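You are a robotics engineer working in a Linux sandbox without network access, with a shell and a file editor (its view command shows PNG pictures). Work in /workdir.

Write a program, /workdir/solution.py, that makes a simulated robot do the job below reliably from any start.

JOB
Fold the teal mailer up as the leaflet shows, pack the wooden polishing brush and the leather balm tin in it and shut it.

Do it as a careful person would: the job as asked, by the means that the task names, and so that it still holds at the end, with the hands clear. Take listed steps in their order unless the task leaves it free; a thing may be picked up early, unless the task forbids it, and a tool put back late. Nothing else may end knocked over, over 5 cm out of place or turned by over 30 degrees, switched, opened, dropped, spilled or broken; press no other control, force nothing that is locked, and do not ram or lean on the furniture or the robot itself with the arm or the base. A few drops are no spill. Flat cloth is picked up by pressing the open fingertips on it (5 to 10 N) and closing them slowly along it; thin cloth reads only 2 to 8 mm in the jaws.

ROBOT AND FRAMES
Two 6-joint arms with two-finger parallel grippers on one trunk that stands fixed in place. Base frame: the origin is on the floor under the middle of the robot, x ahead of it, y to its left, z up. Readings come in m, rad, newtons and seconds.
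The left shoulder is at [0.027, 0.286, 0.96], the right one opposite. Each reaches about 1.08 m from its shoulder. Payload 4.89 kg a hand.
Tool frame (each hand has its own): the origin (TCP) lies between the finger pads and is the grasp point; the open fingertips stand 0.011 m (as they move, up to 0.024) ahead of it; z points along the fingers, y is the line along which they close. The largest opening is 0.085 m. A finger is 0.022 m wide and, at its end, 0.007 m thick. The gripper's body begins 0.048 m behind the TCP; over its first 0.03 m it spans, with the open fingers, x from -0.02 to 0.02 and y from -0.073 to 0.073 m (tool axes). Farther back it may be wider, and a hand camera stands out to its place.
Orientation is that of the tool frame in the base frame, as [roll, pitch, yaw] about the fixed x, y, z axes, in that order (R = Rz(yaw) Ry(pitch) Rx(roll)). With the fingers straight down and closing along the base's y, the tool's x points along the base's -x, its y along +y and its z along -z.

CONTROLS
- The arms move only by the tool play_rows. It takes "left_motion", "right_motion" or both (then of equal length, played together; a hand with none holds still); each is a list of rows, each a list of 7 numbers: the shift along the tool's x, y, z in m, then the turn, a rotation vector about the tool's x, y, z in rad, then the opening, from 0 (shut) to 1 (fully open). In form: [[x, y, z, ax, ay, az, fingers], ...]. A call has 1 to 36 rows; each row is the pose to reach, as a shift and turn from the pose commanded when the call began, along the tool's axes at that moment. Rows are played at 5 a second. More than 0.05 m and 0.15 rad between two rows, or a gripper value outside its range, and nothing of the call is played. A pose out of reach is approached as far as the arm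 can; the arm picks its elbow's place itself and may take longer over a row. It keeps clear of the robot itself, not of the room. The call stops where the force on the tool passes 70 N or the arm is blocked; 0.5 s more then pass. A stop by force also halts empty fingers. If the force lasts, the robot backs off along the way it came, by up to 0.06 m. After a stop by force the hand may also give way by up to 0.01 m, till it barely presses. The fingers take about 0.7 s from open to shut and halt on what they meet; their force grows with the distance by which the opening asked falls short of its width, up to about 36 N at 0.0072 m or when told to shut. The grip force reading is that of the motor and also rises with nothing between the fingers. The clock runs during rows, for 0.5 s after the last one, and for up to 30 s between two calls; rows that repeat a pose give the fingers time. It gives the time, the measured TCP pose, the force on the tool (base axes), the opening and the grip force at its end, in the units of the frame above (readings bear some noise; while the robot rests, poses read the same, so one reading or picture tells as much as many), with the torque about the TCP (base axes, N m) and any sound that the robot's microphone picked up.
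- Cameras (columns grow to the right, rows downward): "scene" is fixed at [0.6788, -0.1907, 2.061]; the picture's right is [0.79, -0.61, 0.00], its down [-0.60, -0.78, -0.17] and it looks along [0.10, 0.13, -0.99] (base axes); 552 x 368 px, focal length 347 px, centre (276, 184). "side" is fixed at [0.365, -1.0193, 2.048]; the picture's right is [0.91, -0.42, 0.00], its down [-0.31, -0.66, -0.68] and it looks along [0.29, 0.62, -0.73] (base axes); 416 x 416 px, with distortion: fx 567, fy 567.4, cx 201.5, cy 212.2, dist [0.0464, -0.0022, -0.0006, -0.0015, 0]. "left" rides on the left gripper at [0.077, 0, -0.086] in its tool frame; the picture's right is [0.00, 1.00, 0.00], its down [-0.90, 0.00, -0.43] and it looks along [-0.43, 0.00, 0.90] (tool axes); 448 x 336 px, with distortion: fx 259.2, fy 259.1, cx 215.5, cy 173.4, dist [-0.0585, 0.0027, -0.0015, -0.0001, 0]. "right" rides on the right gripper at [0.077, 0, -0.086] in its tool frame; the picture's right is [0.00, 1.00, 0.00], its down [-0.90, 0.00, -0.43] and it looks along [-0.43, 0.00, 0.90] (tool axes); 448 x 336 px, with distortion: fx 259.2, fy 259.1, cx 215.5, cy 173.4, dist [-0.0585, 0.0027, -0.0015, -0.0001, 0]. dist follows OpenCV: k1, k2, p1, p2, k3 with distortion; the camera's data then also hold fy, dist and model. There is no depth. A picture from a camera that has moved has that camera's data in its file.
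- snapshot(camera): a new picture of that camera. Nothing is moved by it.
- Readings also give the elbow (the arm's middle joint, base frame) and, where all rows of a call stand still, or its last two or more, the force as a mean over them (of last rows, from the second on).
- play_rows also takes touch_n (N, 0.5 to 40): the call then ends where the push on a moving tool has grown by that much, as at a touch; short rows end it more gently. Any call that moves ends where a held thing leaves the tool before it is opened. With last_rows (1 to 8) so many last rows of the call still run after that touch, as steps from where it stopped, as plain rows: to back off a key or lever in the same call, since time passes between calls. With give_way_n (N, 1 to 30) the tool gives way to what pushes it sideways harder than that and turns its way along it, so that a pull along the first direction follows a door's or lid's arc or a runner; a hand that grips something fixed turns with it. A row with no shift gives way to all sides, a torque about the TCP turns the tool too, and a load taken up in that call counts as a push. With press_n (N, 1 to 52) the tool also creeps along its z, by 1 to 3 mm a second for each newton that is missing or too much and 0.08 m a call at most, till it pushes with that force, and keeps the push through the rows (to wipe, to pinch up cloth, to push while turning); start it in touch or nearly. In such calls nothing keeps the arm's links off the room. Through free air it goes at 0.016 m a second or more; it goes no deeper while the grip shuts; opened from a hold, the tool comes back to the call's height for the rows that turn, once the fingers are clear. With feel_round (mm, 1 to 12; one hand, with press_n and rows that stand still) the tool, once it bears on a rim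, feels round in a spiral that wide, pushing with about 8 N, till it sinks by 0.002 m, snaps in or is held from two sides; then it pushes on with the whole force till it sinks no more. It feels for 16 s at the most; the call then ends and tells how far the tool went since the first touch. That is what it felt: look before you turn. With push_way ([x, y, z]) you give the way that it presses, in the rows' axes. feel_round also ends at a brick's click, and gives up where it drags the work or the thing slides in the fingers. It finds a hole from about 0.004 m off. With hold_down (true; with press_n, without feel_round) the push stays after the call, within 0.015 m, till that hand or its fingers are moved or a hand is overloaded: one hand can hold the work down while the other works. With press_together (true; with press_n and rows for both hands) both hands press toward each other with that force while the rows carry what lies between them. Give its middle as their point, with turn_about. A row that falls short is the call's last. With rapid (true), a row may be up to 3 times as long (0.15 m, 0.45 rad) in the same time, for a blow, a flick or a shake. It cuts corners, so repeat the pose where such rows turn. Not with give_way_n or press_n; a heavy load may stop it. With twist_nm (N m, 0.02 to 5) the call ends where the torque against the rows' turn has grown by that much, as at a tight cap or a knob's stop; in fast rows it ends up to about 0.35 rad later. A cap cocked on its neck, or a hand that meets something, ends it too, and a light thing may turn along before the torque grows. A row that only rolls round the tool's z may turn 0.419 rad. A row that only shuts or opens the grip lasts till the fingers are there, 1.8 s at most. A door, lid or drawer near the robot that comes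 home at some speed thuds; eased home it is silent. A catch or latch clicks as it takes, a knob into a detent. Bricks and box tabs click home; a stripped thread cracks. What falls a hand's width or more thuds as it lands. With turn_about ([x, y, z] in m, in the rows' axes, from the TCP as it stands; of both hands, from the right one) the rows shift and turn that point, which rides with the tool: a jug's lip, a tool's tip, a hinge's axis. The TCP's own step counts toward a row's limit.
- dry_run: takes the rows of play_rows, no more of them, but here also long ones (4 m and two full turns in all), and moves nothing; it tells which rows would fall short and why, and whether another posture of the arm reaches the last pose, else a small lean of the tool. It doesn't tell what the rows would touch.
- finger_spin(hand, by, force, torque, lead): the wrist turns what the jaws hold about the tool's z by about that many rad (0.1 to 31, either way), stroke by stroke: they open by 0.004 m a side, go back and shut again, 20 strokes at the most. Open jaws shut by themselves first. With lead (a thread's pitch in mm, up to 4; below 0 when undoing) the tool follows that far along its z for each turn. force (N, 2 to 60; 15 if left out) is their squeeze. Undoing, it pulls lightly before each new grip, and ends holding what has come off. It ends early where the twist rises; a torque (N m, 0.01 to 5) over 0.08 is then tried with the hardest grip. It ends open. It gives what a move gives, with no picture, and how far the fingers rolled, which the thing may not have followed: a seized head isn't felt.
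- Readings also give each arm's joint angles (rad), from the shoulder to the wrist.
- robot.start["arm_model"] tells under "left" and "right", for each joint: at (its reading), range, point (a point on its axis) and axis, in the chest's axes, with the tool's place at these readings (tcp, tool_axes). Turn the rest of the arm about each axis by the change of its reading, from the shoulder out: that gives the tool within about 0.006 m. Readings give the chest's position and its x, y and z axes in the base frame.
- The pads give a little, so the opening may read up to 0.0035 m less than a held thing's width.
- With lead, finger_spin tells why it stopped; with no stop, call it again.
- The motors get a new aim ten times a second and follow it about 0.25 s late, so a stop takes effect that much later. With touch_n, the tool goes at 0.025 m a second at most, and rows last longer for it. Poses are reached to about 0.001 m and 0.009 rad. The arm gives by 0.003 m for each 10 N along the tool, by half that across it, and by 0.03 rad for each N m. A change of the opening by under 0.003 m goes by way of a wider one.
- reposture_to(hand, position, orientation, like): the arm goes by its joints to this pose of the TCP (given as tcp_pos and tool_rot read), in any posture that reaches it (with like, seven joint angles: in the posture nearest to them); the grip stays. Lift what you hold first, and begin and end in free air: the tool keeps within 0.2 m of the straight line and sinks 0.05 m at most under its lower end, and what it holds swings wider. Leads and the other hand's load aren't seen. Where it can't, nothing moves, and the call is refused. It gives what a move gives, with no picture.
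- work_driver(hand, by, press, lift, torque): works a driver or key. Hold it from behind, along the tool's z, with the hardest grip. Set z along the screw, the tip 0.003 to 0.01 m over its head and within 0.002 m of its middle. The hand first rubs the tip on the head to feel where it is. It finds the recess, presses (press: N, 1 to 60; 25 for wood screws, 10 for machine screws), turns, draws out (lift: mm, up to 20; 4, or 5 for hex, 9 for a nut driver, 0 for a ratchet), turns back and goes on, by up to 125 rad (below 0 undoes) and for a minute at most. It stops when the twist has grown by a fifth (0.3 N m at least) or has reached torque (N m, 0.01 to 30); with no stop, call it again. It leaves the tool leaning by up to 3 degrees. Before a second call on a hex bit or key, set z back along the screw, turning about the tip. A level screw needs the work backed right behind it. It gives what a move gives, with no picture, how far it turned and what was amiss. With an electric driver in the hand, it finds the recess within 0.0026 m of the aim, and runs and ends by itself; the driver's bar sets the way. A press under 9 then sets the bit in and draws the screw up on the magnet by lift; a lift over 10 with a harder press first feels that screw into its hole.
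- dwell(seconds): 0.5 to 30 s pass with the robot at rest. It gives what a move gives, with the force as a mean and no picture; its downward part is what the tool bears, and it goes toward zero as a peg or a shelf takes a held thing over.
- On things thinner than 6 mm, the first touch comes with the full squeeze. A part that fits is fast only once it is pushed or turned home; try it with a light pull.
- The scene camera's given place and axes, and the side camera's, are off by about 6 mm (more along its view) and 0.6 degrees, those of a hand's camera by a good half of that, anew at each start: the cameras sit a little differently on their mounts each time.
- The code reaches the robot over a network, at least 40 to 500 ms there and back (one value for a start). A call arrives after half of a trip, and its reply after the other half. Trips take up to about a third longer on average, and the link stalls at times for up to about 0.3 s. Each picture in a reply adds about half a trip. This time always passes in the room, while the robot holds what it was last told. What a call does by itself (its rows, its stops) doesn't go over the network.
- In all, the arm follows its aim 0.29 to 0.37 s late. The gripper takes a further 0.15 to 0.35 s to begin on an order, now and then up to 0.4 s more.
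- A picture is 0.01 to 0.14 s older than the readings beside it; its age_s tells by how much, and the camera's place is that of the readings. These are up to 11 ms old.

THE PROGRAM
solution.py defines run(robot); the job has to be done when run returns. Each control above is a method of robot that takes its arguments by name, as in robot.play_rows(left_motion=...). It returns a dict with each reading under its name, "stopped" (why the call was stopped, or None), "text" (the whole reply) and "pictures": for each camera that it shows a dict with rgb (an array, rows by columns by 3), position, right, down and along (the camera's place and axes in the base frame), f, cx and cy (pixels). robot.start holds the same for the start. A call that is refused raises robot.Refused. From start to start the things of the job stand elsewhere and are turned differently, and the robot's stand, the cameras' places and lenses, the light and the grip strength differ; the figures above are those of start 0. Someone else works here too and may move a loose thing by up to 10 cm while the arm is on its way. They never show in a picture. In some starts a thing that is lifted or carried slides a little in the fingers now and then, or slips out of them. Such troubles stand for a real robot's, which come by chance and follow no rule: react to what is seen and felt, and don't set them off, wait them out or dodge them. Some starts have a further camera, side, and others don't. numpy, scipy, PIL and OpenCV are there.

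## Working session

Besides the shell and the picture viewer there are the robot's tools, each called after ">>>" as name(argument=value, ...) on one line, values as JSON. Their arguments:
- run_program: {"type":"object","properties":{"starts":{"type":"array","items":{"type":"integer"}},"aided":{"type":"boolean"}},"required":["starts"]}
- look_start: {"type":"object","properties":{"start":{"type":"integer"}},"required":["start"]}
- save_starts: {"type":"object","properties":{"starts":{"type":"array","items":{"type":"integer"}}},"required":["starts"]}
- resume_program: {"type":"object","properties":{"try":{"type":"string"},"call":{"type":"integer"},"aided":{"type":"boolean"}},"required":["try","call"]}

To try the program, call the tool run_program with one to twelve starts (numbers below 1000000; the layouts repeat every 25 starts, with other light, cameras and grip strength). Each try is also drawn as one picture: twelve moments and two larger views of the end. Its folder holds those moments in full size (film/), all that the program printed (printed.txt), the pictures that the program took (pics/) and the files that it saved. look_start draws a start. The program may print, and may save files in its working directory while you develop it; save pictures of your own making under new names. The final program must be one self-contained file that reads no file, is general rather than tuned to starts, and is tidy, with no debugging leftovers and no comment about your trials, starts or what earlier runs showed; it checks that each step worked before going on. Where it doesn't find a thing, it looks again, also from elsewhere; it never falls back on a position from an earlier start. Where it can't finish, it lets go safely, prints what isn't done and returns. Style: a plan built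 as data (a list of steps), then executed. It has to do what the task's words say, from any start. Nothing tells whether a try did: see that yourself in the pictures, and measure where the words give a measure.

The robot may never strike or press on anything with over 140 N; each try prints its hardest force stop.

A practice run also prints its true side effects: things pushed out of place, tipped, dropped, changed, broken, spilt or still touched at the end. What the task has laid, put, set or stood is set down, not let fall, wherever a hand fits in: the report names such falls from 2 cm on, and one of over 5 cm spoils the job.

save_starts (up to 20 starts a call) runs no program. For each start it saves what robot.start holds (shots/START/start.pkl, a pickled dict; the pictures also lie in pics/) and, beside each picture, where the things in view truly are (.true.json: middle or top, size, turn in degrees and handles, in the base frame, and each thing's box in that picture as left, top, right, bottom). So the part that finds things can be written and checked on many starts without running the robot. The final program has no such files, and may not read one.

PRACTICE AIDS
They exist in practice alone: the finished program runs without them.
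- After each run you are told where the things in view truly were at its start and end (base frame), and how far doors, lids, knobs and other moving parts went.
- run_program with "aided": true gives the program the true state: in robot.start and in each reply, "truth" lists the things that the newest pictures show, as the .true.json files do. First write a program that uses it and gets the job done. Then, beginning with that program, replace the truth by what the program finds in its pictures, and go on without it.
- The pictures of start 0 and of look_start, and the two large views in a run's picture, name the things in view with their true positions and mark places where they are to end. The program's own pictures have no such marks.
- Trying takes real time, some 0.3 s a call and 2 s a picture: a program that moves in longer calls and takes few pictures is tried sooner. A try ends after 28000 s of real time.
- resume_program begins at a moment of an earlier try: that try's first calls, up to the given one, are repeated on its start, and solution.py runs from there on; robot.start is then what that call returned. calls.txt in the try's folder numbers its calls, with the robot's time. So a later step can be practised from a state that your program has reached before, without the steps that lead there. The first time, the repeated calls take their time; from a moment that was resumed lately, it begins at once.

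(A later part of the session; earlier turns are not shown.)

```bash
cd /workdir && for s in 114 115 116 118 119 121; do echo == $s; tail -12 runs/039_start$s/log.txt | cut -c1-260; done
```

```text
== 114
== look25 t=530 677,-113,1.3 a=0.90 F=84 B=92 L=6 T=56 lfe=90 lbe=90 lw=100 low=89 lwt=91 liw=87 rfe=90 rbe=90 rw=102 row=90 rwt=91 riw=87  TRUE [0, 1, 1],-0 L=8 T=47 lfe=90 lw=101 low=90 lwt=92 liw=88 rfe=90 rw=101 row=90 rwt=92 riw=88
PRINT Trying to shut the lid: inj; the lid stands at 6 degrees; the tuck flap stands at 56 degrees.
above t=538 L [-2, 1, 16] R [0, 0, 0] l[1, 1, 8] w 0 80  TRUE [-1, 1, 1],-0 F=85 B=91 L=8 T=47 lfe=90 lbe=90 lw=101 low=90 lwt=92 liw=88 rw=101 rwt=92
lid t=541 L [0, 2, 17] R [-1, 0, 5] l[1, 1, 8] r[-1, 1, 3] w 0 66  TRUE [-1, 1, 1],-0 F=85 B=91 L=32 T=88 lfe=90 lbe=90 lw=101 low=90 lwt=92 liw=88 rw=101 rwt=92
lid t=542 L [2, 0, 15] R [-5, 2, 4] l[1, 2, 8] r[-1, 0, 2] w 0 46  TRUE [1, 1, 1],1 F=85 B=88 L=56 T=115 lfe=90 lbe=90 lw=101 low=90 lwt=92 liw=88 rw=101 rwt=91
lid t=544 L [0, 1, 15] R [0, -1, 4] l[2, 2, 8] r[0, -1, 2] w 0 49  TRUE [2, 1, 1],2 F=85 B=89 L=66 T=113 lfe=90 lbe=90 lw=101 low=90 lwt=92 liw=88 rw=101 rwt=91
lid t=546 L [0, 0, 15] R [0, 0, 4] l[2, 2, 8] w 0 54  TRUE [2, 1, 1],2 F=85 B=89 L=76 T=96 lfe=90 lbe=90 lw=101 low=90 lwt=92 liw=88 rw=101 rwt=91
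lid t=548 L [0, 0, 14] R [0, -1, 4] l[2, 2, 8] r[1, 0, 3] w 0 71  TRUE [2, 1, 1],2 F=85 B=90 L=92 T=87 lfe=90 lbe=90 lw=101 low=90 lwt=92 liw=88 rw=101 rwt=91
rel t=552 L [1, 0, 0] R [1, 0, 0] w 0 70  TRUE [2, 1, 1],2 F=85 B=90 L=92 T=87 lfe=90 lbe=90 lw=101 low=90 lwt=92 liw=88 rw=101 rwt=91
== look26 t=555 680,-114,2.8 a=0.90 F=84 B=90 L=91 T=88 lfe=90 lbe=90 lw=100 low=88 lwt=91 liw=87 rfe=90 rbe=90 rw=102 row=91 rwt=91 riw=87  TRUE [2, 1, 1],2 F=85 L=92 lfe=90 lw=101 low=90 lwt=92 liw=88 rfe=90 rw=101 row=90 rwt=91 riw=88
   ajar 0.3
PRINT The mailer is folded, packed and shut.
== 115
== look22 t=567 675,-48,0.8 a=0.96 F=86 B=83 L=5 T=45 lfe=90 lbe=90 lw=101 low=90 lwt=93 liw=87 rfe=90 rbe=90 rw=101 row=91 rwt=93 riw=87  TRUE [-1, 0, 1],0 T=44 lfe=90 lw=101 low=90 lwt=86 liw=94 rfe=90 rw=102 row=90 rwt=92 riw=87
PRINT Trying to shut the lid: inj; the lid stands at 5 degrees; the tuck flap stands at 45 degrees.
above t=574 L [0, 0, 14] R [0, 0, 0] l[0, -1, 7] w 0 80  TRUE [-1, 0, 1],0 F=87 B=86 T=44 lfe=90 lbe=90 lw=101 low=90 lwt=86 liw=94 rw=102 rwt=92
lid t=577 L [1, 0, 14] R [-2, -1, 3] l[0, 0, 6] r[-2, -1, 2] w 0 64  TRUE [-1, 0, 1],0 F=87 B=91 L=30 T=92 lfe=90 lbe=90 lw=101 low=90 lwt=86 liw=94 rw=102 rwt=92
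lid t=579 L [2, 1, 13] R [-6, -1, 5] l[0, 0, 6] r[-2, -1, 2] w 0 48  TRUE [0, 0, 1],0 F=87 B=88 L=53 T=115 lfe=90 lbe=90 lw=101 low=90 lwt=86 liw=94 rw=101 rwt=92
lid t=581 L [1, 2, 13] R [0, -2, 3] l[0, 0, 6] r[-1, -1, 2] w 0 49  TRUE [0, 0, 1],0 F=87 B=87 L=68 T=110 lfe=90 lbe=90 lw=101 low=90 lwt=86 liw=94 rw=101 rwt=92
lid t=583 L [0, 1, 13] R [0, 0, 3] l[0, 0, 6] w 0 54  TRUE [0, 0, 1],0 F=87 B=88 L=76 T=97 lfe=90 lbe=90 lw=101 low=90 lwt=86 liw=94 rw=101 rwt=92
lid t=585 L [1, 1, 12] R [2, 0, 6] l[0, 0, 6] r[0, -1, 3] w 0 71  TRUE [0, 0, 1],0 F=87 B=89 L=93 T=86 lfe=90 lbe=90 lw=101 low=90 lwt=86 liw=94 rw=101 rwt=92
rel t=590 L [1, 0, 0] R [0, 0, 0] w 0 71  TRUE [0, 0, 1],0 F=87 B=89 L=93 T=86 lfe=90 lbe=90 lw=101 low=90 lwt=86 liw=94 rw=101 rwt=92
== look23 t=593 675,-49,1.0 a=0.95 F=86 B=90 L=91 T=88 lfe=90 lbe=90 lw=101 low=90 lwt=93 liw=87 rfe=90 rbe=90 rw=101 row=91 rwt=93 riw=87  TRUE [0, 0, 1],0 F=87 L=93 lfe=90 lw=101 low=90 lwt=86 liw=94 rfe=90 rw=101 row=90 rwt=92 riw=88
   ajar 1.0
PRINT The mailer is folded, packed and shut.
== 116
out t=576 L [1, 1, 0] R [-2, 0, 0] w 62 86  TRUE [0, 0, 1],-1 F=88 T=44 lfe=90 lbe=90 lw=101 low=90 lwt=91 liw=88 rfe=90 rw=101 rwt=93
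== look24 t=578 672,-43,0.7 a=0.95 F=87 B=83 T=45 lfe=90 lbe=90 lw=100 low=90 lwt=91 liw=87 rfe=90 rbe=90 rw=101 row=90 rwt=92 riw=87  TRUE [0, 0, 1],-1 T=44 lfe=90 lw=101 low=90 lwt=91 liw=88 rfe=90 rw=101 row=90 rwt=93 riw=87
above t=590 L [1, 1, 17] R [0, 0, 0] l[2, 0, 7] w 0 80  TRUE [0, 0, 1],-1 F=88 B=85 T=44 lfe=90 lbe=90 lw=101 low=90 lwt=91 liw=88 rw=101 rwt=93
lid t=592 L [0, 1, 16] R [-1, 4, 8] l[2, 0, 7] r[-1, 0, 4] w 0 65  TRUE [0, 0, 1],-1 F=88 B=91 L=26 T=92 lfe=90 lbe=90 lw=101 low=90 lwt=91 liw=88 rw=101 rwt=93
lid t=595 L [2, 1, 17] R [-3, 4, 4] l[2, 0, 7] r[-3, 0, 2] w 0 48  TRUE [0, 0, 1],-1 F=88 B=89 L=53 T=115 lfe=90 lbe=90 lw=101 low=90 lwt=91 liw=88 rw=101 rwt=92
lid t=597 L [1, 1, 16] R [0, 0, 4] l[2, 0, 7] r[1, -1, 2] w 0 51  TRUE [0, 0, 1],-1 F=88 B=89 L=64 T=115 lfe=90 lbe=90 lw=101 low=90 lwt=91 liw=88 rw=101 rwt=92
lid t=599 L [1, 1, 16] R [3, 1, 4] l[2, 0, 7] r[1, -1, 2] w 0 55  TRUE [0, 0, 1],-1 F=88 B=91 L=71 T=108 lfe=90 lbe=90 lw=101 low=90 lwt=91 liw=88 rw=101 rwt=92
lid t=601 L [0, 0, 16] R [1, 2, 6] l[2, 0, 7] r[1, -2, 3] w 0 71  TRUE [0, 0, 1],-1 F=88 B=91 L=91 T=89 lfe=90 lbe=90 lw=101 low=90 lwt=91 liw=88 rw=101 rwt=92
rel t=606 L [1, 0, -1] R [0, 0, 0] w 0 70  TRUE [0, 0, 1],-1 F=88 B=91 L=91 T=89 lfe=90 lbe=90 lw=101 low=90 lwt=91 liw=88 rw=101 rwt=92
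== look25 t=608 672,-43,0.6 a=0.96 F=87 B=92 L=98 T=86 lfe=90 lbe=90 lw=100 low=91 lwt=91 liw=87 rfe=90 rbe=90 rw=101 row=89 rwt=92 riw=87  TRUE [0, 0, 1],-1 F=88 L=91 lfe=90 lw=101 low=90 lwt=91 liw=88 rfe=90 rw=101 row=90 rwt=92 riw=88
   ajar 0.8
PRINT The mailer is folded, packed and shut.
== 118
== look21 t=562 677,-48,1.2 a=0.93 F=85 B=92 L=12 T=54 lfe=90 lbe=90 lw=104 low=91 lwt=91 liw=87 rfe=90 rbe=90 rw=104 row=90 rwt=92 riw=87  TRUE [0, 1, 1],-0 L=13 T=55 lfe=90 lw=102 low=90 lwt=91 liw=89 rfe=90 rw=102 row=90 rwt=90 riw=90
PRINT Trying to shut the lid: inj; the lid stands at 12 degrees; the tuck flap stands at 54 degrees.
above t=570 L [-1, 0, 14] R [0, 0, 0] l[1, -1, 6] w 0 81  TRUE [-1, 0, 1],-0 F=86 B=91 L=13 T=55 lfe=90 lbe=90 lw=102 low=90 lwt=91 liw=89 rw=102 rwt=90
lid t=573 L [0, -1, 13] R [-1, 1, 3] l[1, -1, 6] r[0, -1, 2] w 0 65  TRUE [-1, 0, 1],-0 F=86 B=91 L=32 T=90 lfe=90 lbe=90 lw=102 low=90 lwt=91 liw=89 rw=102 rwt=90
lid t=575 L [1, 1, 13] R [-6, 1, 4] l[1, -1, 6] r[-2, -1, 1] w 0 47  TRUE [2, 0, 1],1 F=86 B=89 L=54 T=115 lfe=90 lbe=90 lw=101 low=90 lwt=90 liw=89 rw=101 rwt=90
lid t=577 L [1, 0, 13] R [-1, -2, 4] l[1, -1, 5] r[1, -1, 2] w 0 48  TRUE [3, 0, 1],2 F=86 B=88 L=67 T=113 lfe=90 lbe=90 lw=101 low=90 lwt=90 liw=89 rw=101 rwt=90
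lid t=579 L [1, 0, 13] R [1, 0, 2] l[1, -1, 5] r[0, -1, 2] w 0 52  TRUE [3, 0, 1],2 F=86 B=90 L=76 T=97 lfe=90 lbe=90 lw=101 low=90 lwt=90 liw=89 rw=101 rwt=89
lid t=581 L [0, 0, 12] R [2, -3, 7] l[1, -1, 5] r[2, -2, 3] w 0 71  TRUE [3, 0, 1],2 F=86 B=90 L=92 T=87 lfe=90 lbe=90 lw=101 low=90 lwt=90 liw=89 rw=101 rwt=89
rel t=586 L [0, 0, 0] R [-1, 0, 1] w 0 70  TRUE [3, 0, 1],2 F=86 B=90 L=92 T=87 lfe=90 lbe=90 lw=101 low=90 lwt=90 liw=89 rw=101 rwt=89
== look22 t=589 681,-49,2.9 a=0.92 F=85 B=91 L=91 T=88 lfe=90 lbe=90 lw=104 low=89 lwt=91 liw=87 rfe=90 rbe=90 rw=104 row=91 rwt=91 riw=87  TRUE [3, 0, 1],2 F=86 L=92 lfe=90 lw=101 low=90 lwt=90 liw=89 rfe=90 rw=101 row=90 rwt=89 riw=90
   ajar 0.4
PRINT The mailer is folded, packed and shut.
== 119
== look23 t=556 673,-41,0.3 a=0.94 F=88 B=84 L=4 T=45 lfe=90 lbe=90 lw=100 low=89 lwt=91 liw=87 rfe=90 rbe=90 rw=102 row=91 rwt=91 riw=87  TRUE [0, 2, 1],-0 T=44 lfe=90 lw=101 low=90 lwt=87 liw=93 rfe=90 rw=101 row=90 rwt=93 riw=86
PRINT Trying to shut the lid: inj; the lid stands at 4 degrees; the tuck flap stands at 45 degrees.
above t=563 L [-3, 1, 15] R [0, 0, 0] l[0, 0, 6] r[-1, 0, 2] w 0 80  TRUE [0, 1, 1],-0 F=90 B=85 T=44 lfe=90 lbe=90 lw=101 low=90 lwt=87 liw=93 rw=101 rwt=93
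lid t=566 L [-2, 0, 15] R [1, 2, 4] l[0, 0, 6] w 0 64  TRUE [0, 1, 1],-0 F=90 B=91 L=30 T=96 lfe=90 lbe=90 lw=101 low=90 lwt=87 liw=93 rw=101 rwt=93
lid t=568 L [-2, 2, 15] R [-3, 4, 4] l[0, 0, 6] r[-1, 0, 2] w 0 48  TRUE [0, 1, 1],-0 F=90 B=87 L=53 T=115 lfe=90 lbe=90 lw=101 low=90 lwt=87 liw=93 rw=101 rwt=93
lid t=570 L [-2, 1, 14] R [-1, 2, 4] l[0, 0, 6] r[0, 0, 3] w 0 48  TRUE [0, 0, 1],1 F=90 B=87 L=68 T=112 lfe=90 lbe=90 lw=101 low=90 lwt=87 liw=93 rw=101 rwt=93
lid t=572 L [-1, 0, 14] R [0, -1, 3] l[0, 0, 6] w 0 52  TRUE [0, 0, 1],1 F=90 B=88 L=78 T=100 lfe=90 lbe=90 lw=101 low=90 lwt=87 liw=93 rw=101 rwt=93
lid t=573 L [-2, 1, 15] R [3, 0, 7] l[0, 0, 6] r[2, 0, 3] w 0 71  TRUE [0, 0, 1],-0 F=90 B=90 L=92 T=87 lfe=90 lbe=90 lw=101 low=90 lwt=87 liw=93 rw=101 rwt=92
rel t=578 L [0, -1, 0] R [0, 0, 0] w 0 70  TRUE [0, 0, 1],-0 F=90 B=90 L=92 T=87 lfe=90 lbe=90 lw=101 low=90 lwt=87 liw=93 rw=101 rwt=92
== look24 t=581 673,-42,0.5 a=0.92 F=88 B=90 L=91 T=88 lfe=90 lbe=90 lw=100 low=89 lwt=91 liw=87 rfe=90 rbe=90 rw=102 row=91 rwt=91 riw=87  TRUE [0, 0, 1],-0 F=90 L=92 lfe=90 lw=101 low=90 lwt=87 liw=93 rfe=90 rw=101 row=90 rwt=92 riw=87
   ajar 0.7
PRINT The mailer is folded, packed and shut.
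== 121
== look22 t=544 675,-48,1.1 a=0.94 F=89 B=88 T=46 lfe=90 lbe=90 lw=101 low=90 lwt=91 liw=87 rfe=90 rbe=90 rw=100 row=89 rwt=92 riw=87  TRUE [0, 1, 1],-0 T=44 lfe=90 lw=101 low=90 lwt=94 liw=86 rfe=90 rw=100 row=90 rwt=93 riw=86
PRINT Trying to shut the lid: inj; the lid stands at 3 degrees; the tuck flap stands at 46 degrees.
above t=553 L [-1, 0, 16] R [0, 0, 0] l[2, 0, 8] w 0 80  TRUE [0, 1, 1],-0 F=90 B=89 T=44 lfe=90 lbe=90 lw=101 low=90 lwt=94 liw=86 rw=100 rwt=93
lid t=556 L [0, 0, 16] R [-1, 0, 5] l[2, 0, 8] r[-2, -1, 1] w 0 66  TRUE [0, 1, 1],-0 F=90 B=91 L=31 T=90 lfe=90 lbe=90 lw=101 low=90 lwt=94 liw=86 rw=100 rwt=93
lid t=558 L [-1, 1, 15] R [-4, 0, 4] l[2, 0, 8] r[-2, 0, 1] w 0 47  TRUE [1, 1, 1],1 F=90 B=88 L=55 T=115 lfe=90 lbe=90 lw=101 low=90 lwt=94 liw=86 rw=100 rwt=93
lid t=560 L [-1, 2, 15] R [0, 2, 3] l[2, 0, 8] r[-1, 0, 2] w 0 46  TRUE [1, 1, 1],1 F=90 B=88 L=68 T=115 lfe=90 lbe=90 lw=101 low=90 lwt=94 liw=86 rw=100 rwt=93
lid t=562 L [-1, 1, 15] R [0, 0, 2] l[2, 0, 8] w 0 52  TRUE [1, 1, 1],1 F=90 B=88 L=77 T=98 lfe=90 lbe=90 lw=101 low=90 lwt=94 liw=86 rw=100 rwt=93
lid t=564 L [-2, 1, 16] R [3, 0, 7] l[2, 0, 8] r[1, 0, 3] w 0 72  TRUE [1, 1, 1],1 F=90 B=89 L=93 T=87 lfe=90 lbe=90 lw=101 low=90 lwt=94 liw=86 rw=100 rwt=93
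rel t=569 L [-1, 0, 0] R [0, 0, 1] w 0 70  TRUE [1, 1, 1],1 F=90 B=89 L=93 T=87 lfe=90 lbe=90 lw=101 low=90 lwt=94 liw=86 rw=100 rwt=93
== look23 t=572 677,-49,2.0 a=0.90 F=88 B=90 L=91 T=104 lfe=90 lbe=90 lw=101 low=88 lwt=91 liw=87 rfe=90 rbe=90 rw=100 row=91 rwt=91 riw=87  TRUE [1, 1, 1],1 F=90 L=93 lfe=90 lw=101 low=90 lwt=94 liw=86 rfe=90 rw=100 row=90 rwt=93 riw=87
   ajar 0.6
PRINT The mailer is folded, packed and shut.
```

View /workdir/runs/039_start114/film.png

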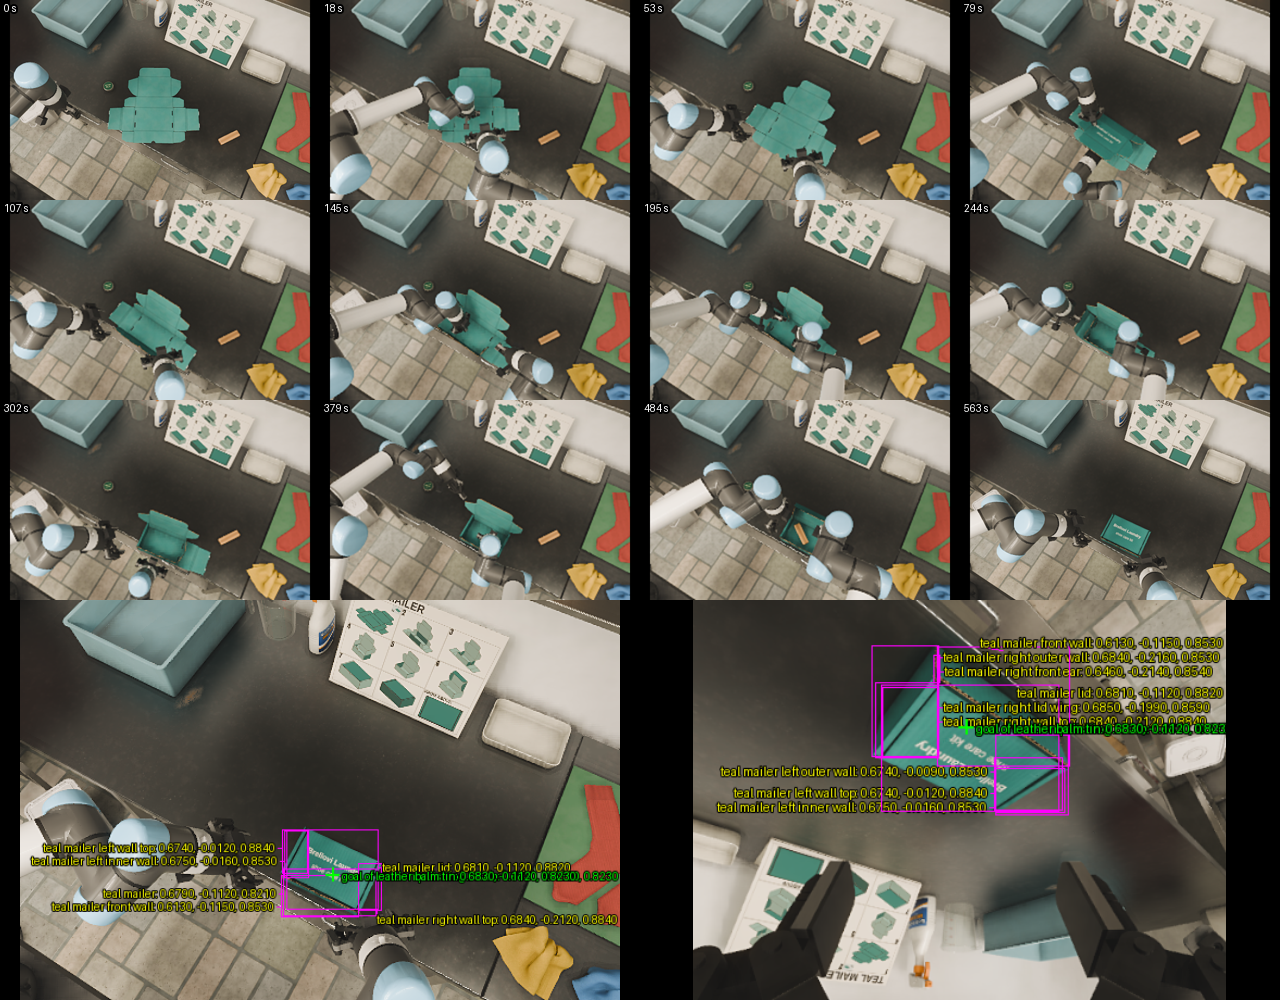

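```bash
cd /workdir && python3 mkfinal.py && grep -n "dprint\|truth\|open(\|pickle\|\.log" solution.py; python3 -c "import ast;ast.parse(open('solution.py').read())"; md5sum solution.py
```

```text
1319 lines; longest 130 0 over 130
497:        shade = np.log(cv2.remap(view.bright, at, None, cv2.INTER_LINEAR) + 10)
a3dfe6b4ffd0291f00fa3795d2b8648b  solution.py
```

>>> run_program(starts=[122,123,124,125,126,127,128,129,130,131,132,133], aided=false)

```text
start 122: the program ran to its end; ended at 442 s after 214 calls; force stops 0; side effects: none; picture: runs/040_start122/film.png
truly, at the start (base frame, m): teal mailer middle [0.758, -0.075, 0.821], turned -113.0 degrees; wooden polishing brush middle [0.837, -0.382, 0.834], turned -87.0 degrees; teal mailer inside top [0.762, -0.077, 0.823], turned -113.0 degrees; leather balm tin middle [0.785, 0.274, 0.832], turned -92.0 degrees; teal mailer left front ear middle [0.723, 0.081, 0.821], turned to -0.0 degrees (shut 90.0, open 0.0); teal mailer front wall middle [0.671, -0.037, 0.821], turned to 0.0 degrees (shut 90.0, open 0.0); teal mailer left wall top middle [0.826, 0.081, 0.821], turned to 0.0 degrees (shut 90.0, open 0.0); teal mailer left outer wall middle [0.812, 0.049, 0.821], turned to 0.0 degrees (shut 90.0, open 0.0); teal mailer left inner wall middle [0.839, 0.112, 0.821], turned to 0.0 degrees (shut 90.0, open 0.0); teal mailer right front ear middle [0.621, -0.156, 0.821], turned to -0.0 degrees (shut 90.0, open 0.0); yellow polishing cloth middle [0.741, -0.625, 0.842]; teal mailer left back ear middle [0.896, 0.006, 0.821], turned to 0.0 degrees (shut 90.0, open 0.0)
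truly, at the end (base frame, m): teal mailer middle [0.672, -0.049, 0.821], turned -90.0 degrees; wooden polishing brush middle [0.676, -0.024, 0.837], turned -38.0 degrees; teal mailer inside top [0.676, -0.049, 0.823], turned -90.0 degrees; leather balm tin middle [0.694, -0.086, 0.835], turned -128.0 degrees; teal mailer left wall top middle [0.671, 0.051, 0.884], turned to 92.1 degrees (shut 90.0, open 0.0); teal mailer right wall top middle [0.673, -0.149, 0.884], turned to 91.7 degrees (shut 90.0, open 0.0); teal mailer left front ear middle [0.635, 0.051, 0.853], turned to 89.5 degrees (shut 90.0, open 0.0); teal mailer right front ear middle [0.637, -0.149, 0.853], turned to 89.5 degrees (shut 90.0, open 0.0); teal mailer left lid wing middle [0.672, 0.038, 0.859], turned to 101.1 degrees (shut 90.0, open 0.0); teal mailer right lid wing middle [0.673, -0.136, 0.859], turned to 101.1 degrees (shut 90.0, open 0.0); teal mailer left outer wall middle [0.671, 0.054, 0.853], turned to 89.6 degrees (shut 90.0, open 0.0); teal mailer left inner wall middle [0.672, 0.047, 0.853], turned to 87.2 degrees (shut 90.0, open 0.0); teal mailer right outer wall middle [0.673, -0.153, 0.853], turned to 89.6 degrees (shut 90.0, open 0.0); teal mailer lid middle [0.673, -0.049, 0.882], turned to 91.2 degrees (shut 90.0, open 0.0); teal mailer right inner wall middle [0.673, -0.145, 0.853], turned to 87.6 degrees (shut 90.0, open 0.0); teal mailer front wall middle [0.607, -0.05, 0.853], turned to 87.8 degrees (shut 90.0, open 0.0)
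truly, parts that move: teal mailer left front ear turns from 90 (shut) to 0 (open) degrees: -0 at the start, -1.8 to 154.3 on the way, 89.5 at the end; teal mailer front wall turns from 90 (shut) to 0 (open) degrees: 0 at the start, -4.5 to 135.3 on the way, 87.8 at the end; teal mailer left wall top turns from 90 (shut) to 0 (open) degrees: 0 at the start, 0 to 94.7 on the way, 92.1 at the end; teal mailer left outer wall turns from 90 (shut) to 0 (open) degrees: 0 at the start, -0.1 to 95.6 on the way, 89.6 at the end; teal mailer left inner wall turns from 90 (shut) to 0 (open) degrees: 0 at the start, -0.1 to 107.9 on the way, 87.2 at the end; teal mailer right front ear turns from 90 (shut) to 0 (open) degrees: -0 at the start, -1.8 to 155.7 on the way, 89.5 at the end; teal mailer left back ear turns from 90 (shut) to 0 (open) degrees: 0 at the start, -10.1 to 153.4 on the way, 89.6 at the end; teal mailer right outer wall turns from 90 (shut) to 0 (open) degrees: 0 at the start, 0 to 90.4 on the way, 89.6 at the end
The mailer is folded, packed and shut.

start 123: the program ran to its end; ended at 451 s after 226 calls; force stops 0; side effects: none; picture: runs/040_start123/film.png
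truly, at the start (base frame, m): teal mailer middle [0.689, -0.041, 0.821], turned -88.0 degrees; wooden polishing brush middle [0.834, -0.378, 0.834], turned -97.0 degrees; teal mailer inside top [0.693, -0.041, 0.823], turned -88.0 degrees; leather balm tin middle [0.765, 0.296, 0.832], turned -82.0 degrees; teal mailer left inner wall middle [0.68, 0.163, 0.821], turned to 0.0 degrees (shut 90.0, open 0.0); teal mailer left wall top middle [0.682, 0.128, 0.821], turned to 0.0 degrees (shut 90.0, open 0.0); teal mailer left front ear middle [0.589, 0.083, 0.821], turned to 0.0 degrees (shut 90.0, open 0.0); teal mailer left outer wall middle [0.683, 0.094, 0.821], turned to 0.0 degrees (shut 90.0, open 0.0); teal mailer left back ear middle [0.778, 0.091, 0.821], turned to 0.0 degrees (shut 90.0, open 0.0); teal mailer right front ear middle [0.6, -0.174, 0.821], turned to 0.0 degrees (shut 90.0, open 0.0); teal mailer front wall middle [0.594, -0.045, 0.821], turned to 0.0 degrees (shut 90.0, open 0.0); teal mailer right inner wall middle [0.697, -0.245, 0.821], turned to 0.0 degrees (shut 90.0, open 0.0); teal mailer right wall top middle [0.696, -0.211, 0.821], turned to 0.0 degrees (shut 90.0, open 0.0); teal mailer right outer wall middle [0.694, -0.176, 0.821], turned to 0.0 degrees (shut 90.0, open 0.0); teal mailer left lid wing middle [0.874, 0.082, 0.821], turned to 0.0 degrees (shut 90.0, open 0.0); brush drawer middle [0.76, 0.345, 0.686], slid to 0.0 (shut 0.0, open 0.36)
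truly, at the end (base frame, m): teal mailer middle [0.673, -0.046, 0.821], turned -90.0 degrees; wooden polishing brush middle [0.678, -0.024, 0.837], turned -38.0 degrees; teal mailer inside top [0.677, -0.046, 0.823], turned -90.0 degrees; leather balm tin middle [0.696, -0.085, 0.835], turned -118.0 degrees; teal mailer left wall top middle [0.673, 0.054, 0.884], turned to 92.7 degrees (shut 90.0, open 0.0); teal mailer right wall top middle [0.673, -0.146, 0.884], turned to 92.2 degrees (shut 90.0, open 0.0); teal mailer left front ear middle [0.637, 0.054, 0.852], turned to 89.6 degrees (shut 90.0, open 0.0); teal mailer left lid wing middle [0.673, 0.041, 0.859], turned to 100.8 degrees (shut 90.0, open 0.0); teal mailer right lid wing middle [0.673, -0.134, 0.859], turned to 100.9 degrees (shut 90.0, open 0.0); teal mailer left outer wall middle [0.673, 0.057, 0.853], turned to 89.6 degrees (shut 90.0, open 0.0); teal mailer left inner wall middle [0.673, 0.05, 0.853], turned to 86.7 degrees (shut 90.0, open 0.0); teal mailer lid middle [0.673, -0.046, 0.882], turned to 90.9 degrees (shut 90.0, open 0.0); teal mailer right outer wall middle [0.673, -0.15, 0.853], turned to 89.6 degrees (shut 90.0, open 0.0); teal mailer right inner wall middle [0.673, -0.143, 0.853], turned to 87.2 degrees (shut 90.0, open 0.0); teal mailer front wall middle [0.608, -0.046, 0.853], turned to 89.1 degrees (shut 90.0, open 0.0); teal mailer tuck flap middle [0.612, -0.046, 0.852], turned to 88.7 degrees (shut 90.0, open 0.0)
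truly, parts that move: teal mailer left inner wall turns from 90 (shut) to 0 (open) degrees: 0 at the start, 0 to 110.3 on the way, 86.7 at the end; teal mailer left wall top turns from 90 (shut) to 0 (open) degrees: 0 at the start, 0 to 97.6 on the way, 92.7 at the end; teal mailer left front ear turns from 90 (shut) to 0 (open) degrees: 0 at the start, -2.1 to 154.5 on the way, 89.6 at the end; teal mailer left outer wall turns from 90 (shut) to 0 (open) degrees: 0 at the start, 0 to 96.1 on the way, 89.6 at the end; teal mailer left back ear turns from 90 (shut) to 0 (open) degrees: 0 at the start, -7.8 to 151.2 on the way, 89.6 at the end; teal mailer right front ear turns from 90 (shut) to 0 (open) degrees: 0 at the start, -2.1 to 158.6 on the way, 89.6 at the end; teal mailer front wall turns from 90 (shut) to 0 (open) degrees: 0 at the start, -4.9 to 135.5 on the way, 89.1 at the end; teal mailer right inner wall turns from 90 (shut) to 0 (open) degrees: 0 at the start, 0 to 109.6 on the way, 87.2 at the end
The mailer is folded, packed and shut.

start 124: the program ran to its end; ended at 430 s after 217 calls; force stops 0; side effects: none; picture: runs/040_start124/film.png
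truly, at the start (base frame, m): teal mailer middle [0.751, 0.011, 0.821], turned -65.0 degrees; wooden polishing brush middle [0.831, -0.369, 0.834], turned -54.0 degrees; teal mailer inside top [0.755, 0.012, 0.823], turned -65.0 degrees; leather balm tin middle [0.779, 0.269, 0.832], turned -75.0 degrees; teal mailer left front ear middle [0.611, 0.088, 0.821], turned to -0.0 degrees (shut 90.0, open 0.0); teal mailer left inner wall middle [0.665, 0.196, 0.821], turned to 0.0 degrees (shut 90.0, open 0.0); teal mailer left wall top middle [0.679, 0.165, 0.821], turned to 0.0 degrees (shut 90.0, open 0.0); teal mailer left outer wall middle [0.694, 0.133, 0.821], turned to 0.0 degrees (shut 90.0, open 0.0); teal mailer front wall middle [0.665, -0.029, 0.821], turned to 0.0 degrees (shut 90.0, open 0.0); teal mailer left back ear middle [0.782, 0.167, 0.821], turned to 0.0 degrees (shut 90.0, open 0.0); teal mailer right front ear middle [0.72, -0.146, 0.821], turned to -0.0 degrees (shut 90.0, open 0.0); teal mailer back wall middle [0.838, 0.051, 0.821], turned to -0.0 degrees (shut 90.0, open 0.0); teal mailer left lid wing middle [0.875, 0.196, 0.821], turned to 0.0 degrees (shut 90.0, open 0.0); teal mailer right outer wall middle [0.808, -0.112, 0.821], turned to 0.0 degrees (shut 90.0, open 0.0)
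truly, at the end (base frame, m): teal mailer middle [0.676, -0.046, 0.821], turned -89.0 degrees; wooden polishing brush middle [0.679, -0.022, 0.837], turned -37.0 degrees; teal mailer inside top [0.68, -0.046, 0.823], turned -89.0 degrees; leather balm tin middle [0.701, -0.083, 0.835], turned -111.0 degrees; teal mailer left wall top middle [0.674, 0.054, 0.884], turned to 91.9 degrees (shut 90.0, open 0.0); teal mailer right wall top middle [0.678, -0.146, 0.884], turned to 91.6 degrees (shut 90.0, open 0.0); teal mailer left front ear middle [0.638, 0.053, 0.853], turned to 89.5 degrees (shut 90.0, open 0.0); teal mailer right front ear middle [0.641, -0.147, 0.853], turned to 89.5 degrees (shut 90.0, open 0.0); teal mailer left lid wing middle [0.675, 0.041, 0.859], turned to 101.0 degrees (shut 90.0, open 0.0); teal mailer right lid wing middle [0.678, -0.134, 0.859], turned to 100.8 degrees (shut 90.0, open 0.0); teal mailer left outer wall middle [0.674, 0.057, 0.853], turned to 89.6 degrees (shut 90.0, open 0.0); teal mailer left inner wall middle [0.675, 0.05, 0.853], turned to 87.4 degrees (shut 90.0, open 0.0); teal mailer lid middle [0.676, -0.046, 0.882], turned to 90.9 degrees (shut 90.0, open 0.0); teal mailer right outer wall middle [0.678, -0.15, 0.853], turned to 89.6 degrees (shut 90.0, open 0.0); teal mailer right inner wall middle [0.678, -0.143, 0.853], turned to 87.8 degrees (shut 90.0, open 0.0); teal mailer front wall middle [0.611, -0.047, 0.853], turned to 87.1 degrees (shut 90.0, open 0.0)
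truly, parts that move: teal mailer left front ear turns from 90 (shut) to 0 (open) degrees: -0 at the start, -2.6 to 156.4 on the way, 89.5 at the end; teal mailer left inner wall turns from 90 (shut) to 0 (open) degrees: 0 at the start, -0.1 to 106.9 on the way, 87.4 at the end; teal mailer left wall top turns from 90 (shut) to 0 (open) degrees: 0 at the start, -0.1 to 97.8 on the way, 91.9 at the end; teal mailer left outer wall turns from 90 (shut) to 0 (open) degrees: 0 at the start, 0 to 95.8 on the way, 89.6 at the end; teal mailer front wall turns from 90 (shut) to 0 (open) degrees: 0 at the start, -4.8 to 135.7 on the way, 87.1 at the end; teal mailer left back ear turns from 90 (shut) to 0 (open) degrees: 0 at the start, -8.7 to 150.2 on the way, 89.6 at the end; teal mailer right front ear turns from 90 (shut) to 0 (open) degrees: -0 at the start, -2.6 to 155.9 on the way, 89.5 at the end; teal mailer back wall turns from 90 (shut) to 0 (open) degrees: -0 at the start, -1 to 139.1 on the way, 91.2 at the end
The mailer is folded, packed and shut.

start 125: the program ran to its end; ended at 403 s after 213 calls; force stops 0; side effects: none; picture: runs/040_start125/film.png
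truly, at the start (base frame, m): teal mailer middle [0.723, -0.018, 0.821], turned -75.0 degrees; wooden polishing brush middle [0.771, -0.364, 0.834], turned -119.0 degrees; teal mailer inside top [0.726, -0.017, 0.823], turned -75.0 degrees; leather balm tin middle [0.752, 0.274, 0.832], turned -93.0 degrees; teal mailer left front ear middle [0.599, 0.083, 0.821], turned to -0.0 degrees (shut 90.0, open 0.0); teal mailer left inner wall middle [0.671, 0.179, 0.821], turned to 0.0 degrees (shut 90.0, open 0.0); teal mailer left wall top middle [0.68, 0.146, 0.821], turned to 0.0 degrees (shut 90.0, open 0.0); teal mailer right inner wall middle [0.774, -0.216, 0.821], turned to 0.0 degrees (shut 90.0, open 0.0); teal mailer right front ear middle [0.664, -0.166, 0.821], turned to -0.0 degrees (shut 90.0, open 0.0); teal mailer left outer wall middle [0.688, 0.113, 0.821], turned to 0.0 degrees (shut 90.0, open 0.0); teal mailer right wall top middle [0.766, -0.182, 0.821], turned to 0.0 degrees (shut 90.0, open 0.0); teal mailer right outer wall middle [0.757, -0.149, 0.821], turned to 0.0 degrees (shut 90.0, open 0.0); teal mailer front wall middle [0.63, -0.042, 0.821], turned to 0.0 degrees (shut 90.0, open 0.0); teal mailer left back ear middle [0.781, 0.13, 0.821], turned to 0.0 degrees (shut 90.0, open 0.0); teal mailer right back ear middle [0.846, -0.119, 0.821], turned to 0.0 degrees (shut 90.0, open 0.0); yellow polishing cloth middle [0.741, -0.625, 0.842]
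truly, at the end (base frame, m): teal mailer middle [0.675, -0.049, 0.821], turned -90.0 degrees; wooden polishing brush middle [0.68, -0.026, 0.837], turned -38.0 degrees; teal mailer inside top [0.679, -0.049, 0.823], turned -90.0 degrees; leather balm tin middle [0.699, -0.086, 0.835], turned -129.0 degrees; teal mailer left wall top middle [0.675, 0.051, 0.884], turned to 91.5 degrees (shut 90.0, open 0.0); teal mailer right wall top middle [0.675, -0.15, 0.884], turned to 91.3 degrees (shut 90.0, open 0.0); teal mailer left front ear middle [0.637, 0.051, 0.854], turned to 89.5 degrees (shut 90.0, open 0.0); teal mailer right front ear middle [0.637, -0.149, 0.854], turned to 89.5 degrees (shut 90.0, open 0.0); teal mailer left lid wing middle [0.676, 0.038, 0.859], turned to 100.9 degrees (shut 90.0, open 0.0); teal mailer right lid wing middle [0.676, -0.137, 0.859], turned to 101.0 degrees (shut 90.0, open 0.0); teal mailer left outer wall middle [0.675, 0.054, 0.853], turned to 89.6 degrees (shut 90.0, open 0.0); teal mailer left inner wall middle [0.675, 0.047, 0.853], turned to 87.9 degrees (shut 90.0, open 0.0); teal mailer lid middle [0.676, -0.049, 0.882], turned to 92.0 degrees (shut 90.0, open 0.0); teal mailer right outer wall middle [0.675, -0.153, 0.853], turned to 89.6 degrees (shut 90.0, open 0.0); teal mailer right inner wall middle [0.675, -0.146, 0.853], turned to 88.0 degrees (shut 90.0, open 0.0); teal mailer front wall middle [0.608, -0.049, 0.853], turned to 85.4 degrees (shut 90.0, open 0.0)
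truly, parts that move: teal mailer left front ear turns from 90 (shut) to 0 (open) degrees: -0 at the start, -2.7 to 154.1 on the way, 89.5 at the end; teal mailer left inner wall turns from 90 (shut) to 0 (open) degrees: 0 at the start, 0 to 109.2 on the way, 87.9 at the end; teal mailer left wall top turns from 90 (shut) to 0 (open) degrees: 0 at the start, 0 to 97.9 on the way, 91.5 at the end; teal mailer right inner wall turns from 90 (shut) to 0 (open) degrees: 0 at the start, 0 to 109.8 on the way, 88 at the end; teal mailer right front ear turns from 90 (shut) to 0 (open) degrees: -0 at the start, -2.7 to 152.5 on the way, 89.5 at the end; teal mailer left outer wall turns from 90 (shut) to 0 (open) degrees: 0 at the start, 0 to 96 on the way, 89.6 at the end; teal mailer right wall top turns from 90 (shut) to 0 (open) degrees: 0 at the start, 0 to 97.8 on the way, 91.3 at the end; teal mailer right outer wall turns from 90 (shut) to 0 (open) degrees: 0 at the start, 0 to 90.4 on the way, 89.6 at the end
The mailer is folded, packed and shut.

start 126: the program ran to its end; ended at 519 s after 210 calls; force stops 0; side effects: none; picture: runs/040_start126/film.png
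truly, at the start (base frame, m): teal mailer middle [0.76, -0.09, 0.821], turned -103.0 degrees; wooden polishing brush middle [0.844, -0.354, 0.834], turned -106.0 degrees; teal mailer inside top [0.764, -0.091, 0.823], turned -103.0 degrees; leather balm tin middle [0.8, 0.32, 0.832], turned -95.0 degrees; teal mailer left front ear middle [0.698, 0.057, 0.821], turned to -0.0 degrees (shut 90.0, open 0.0); teal mailer front wall middle [0.667, -0.068, 0.821], turned to 0.0 degrees (shut 90.0, open 0.0); teal mailer left inner wall middle [0.807, 0.108, 0.821], turned to 0.0 degrees (shut 90.0, open 0.0); teal mailer left wall top middle [0.799, 0.075, 0.821], turned to 0.0 degrees (shut 90.0, open 0.0); teal mailer left outer wall middle [0.791, 0.041, 0.821], turned to 0.0 degrees (shut 90.0, open 0.0); yellow polishing cloth middle [0.741, -0.625, 0.842]
truly, at the end (base frame, m): teal mailer middle [0.683, -0.047, 0.821], turned -88.0 degrees; wooden polishing brush middle [0.686, -0.023, 0.837], turned -36.0 degrees; teal mailer inside top [0.687, -0.047, 0.823], turned -88.0 degrees; leather balm tin middle [0.709, -0.083, 0.835], turned -130.0 degrees; teal mailer left wall top middle [0.68, 0.053, 0.884], turned to 92.1 degrees (shut 90.0, open 0.0); teal mailer right wall top middle [0.687, -0.147, 0.884], turned to 91.8 degrees (shut 90.0, open 0.0); teal mailer right front ear middle [0.649, -0.149, 0.854], turned to 89.5 degrees (shut 90.0, open 0.0); teal mailer left front ear middle [0.643, 0.052, 0.854], turned to 89.5 degrees (shut 90.0, open 0.0); teal mailer right lid wing middle [0.686, -0.134, 0.859], turned to 101.6 degrees (shut 90.0, open 0.0); teal mailer left lid wing middle [0.68, 0.04, 0.859], turned to 101.5 degrees (shut 90.0, open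 0.0); teal mailer lid middle [0.684, -0.047, 0.882], turned to 90.9 degrees (shut 90.0, open 0.0); teal mailer left outer wall middle [0.68, 0.056, 0.853], turned to 89.6 degrees (shut 90.0, open 0.0); teal mailer right outer wall middle [0.687, -0.151, 0.853], turned to 89.6 degrees (shut 90.0, open 0.0); teal mailer right inner wall middle [0.687, -0.144, 0.853], turned to 87.6 degrees (shut 90.0, open 0.0); teal mailer left inner wall middle [0.68, 0.049, 0.853], turned to 87.3 degrees (shut 90.0, open 0.0); teal mailer front wall middle [0.617, -0.049, 0.853], turned to 86.0 degrees (shut 90.0, open 0.0)
truly, parts that move: teal mailer left front ear turns from 90 (shut) to 0 (open) degrees: -0 at the start, -3.3 to 152.2 on the way, 89.5 at the end; teal mailer front wall turns from 90 (shut) to 0 (open) degrees: 0 at the start, -4.3 to 136.2 on the way, 86 at the end; teal mailer left inner wall turns from 90 (shut) to 0 (open) degrees: 0 at the start, -0.1 to 105.8 on the way, 87.3 at the end; teal mailer left wall top turns from 90 (shut) to 0 (open) degrees: 0 at the start, 0 to 98.1 on the way, 92.1 at the end; teal mailer left outer wall turns from 90 (shut) to 0 (open) degrees: 0 at the start, 0 to 96 on the way, 89.6 at the end; teal mailer right outer wall turns from 90 (shut) to 0 (open) degrees: 0 at the start, 0 to 90.4 on the way, 89.6 at the end; teal mailer right wall top turns from 90 (shut) to 0 (open) degrees: 0 at the start, 0 to 98.3 on the way, 91.8 at the end; teal mailer right back ear turns from 90 (shut) to 0 (open) degrees: 0 at the start, -0.8 to 150.9 on the way, 89.6 at the end
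The mailer is folded, packed and shut.

start 127: the program ran to its end; ended at 432 s after 212 calls; force stops 0; side effects: none; picture: runs/040_start127/film.png
truly, at the start (base frame, m): teal mailer middle [0.729, -0.076, 0.821], turned -67.0 degrees; wooden polishing brush middle [0.838, -0.345, 0.834], turned -69.0 degrees; teal mailer inside top [0.732, -0.075, 0.823], turned -67.0 degrees; leather balm tin middle [0.783, 0.265, 0.832], turned -68.0 degrees; teal mailer right front ear middle [0.693, -0.232, 0.821], turned to -0.0 degrees (shut 90.0, open 0.0); teal mailer right inner wall middle [0.809, -0.264, 0.821], turned to 0.0 degrees (shut 90.0, open 0.0); teal mailer right wall top middle [0.795, -0.233, 0.821], turned to 0.0 degrees (shut 90.0, open 0.0); teal mailer right outer wall middle [0.782, -0.201, 0.821], turned to 0.0 degrees (shut 90.0, open 0.0); teal mailer front wall middle [0.641, -0.114, 0.821], turned to 0.0 degrees (shut 90.0, open 0.0); teal mailer right back ear middle [0.866, -0.158, 0.821], turned to 0.0 degrees (shut 90.0, open 0.0); teal mailer back wall middle [0.816, -0.039, 0.821], turned to -0.0 degrees (shut 90.0, open 0.0); yellow polishing cloth middle [0.741, -0.625, 0.842]; lace drawer middle [0.76, -0.217, 0.686], slid to 0.0 (shut 0.0, open 0.36); teal mailer left front ear middle [0.591, 0.005, 0.821], turned to -0.0 degrees (shut 90.0, open 0.0); teal mailer right lid wing middle [0.949, -0.107, 0.821], turned to 0.0 degrees (shut 90.0, open 0.0); teal mailer left outer wall middle [0.675, 0.048, 0.821], turned to 0.0 degrees (shut 90.0, open 0.0)
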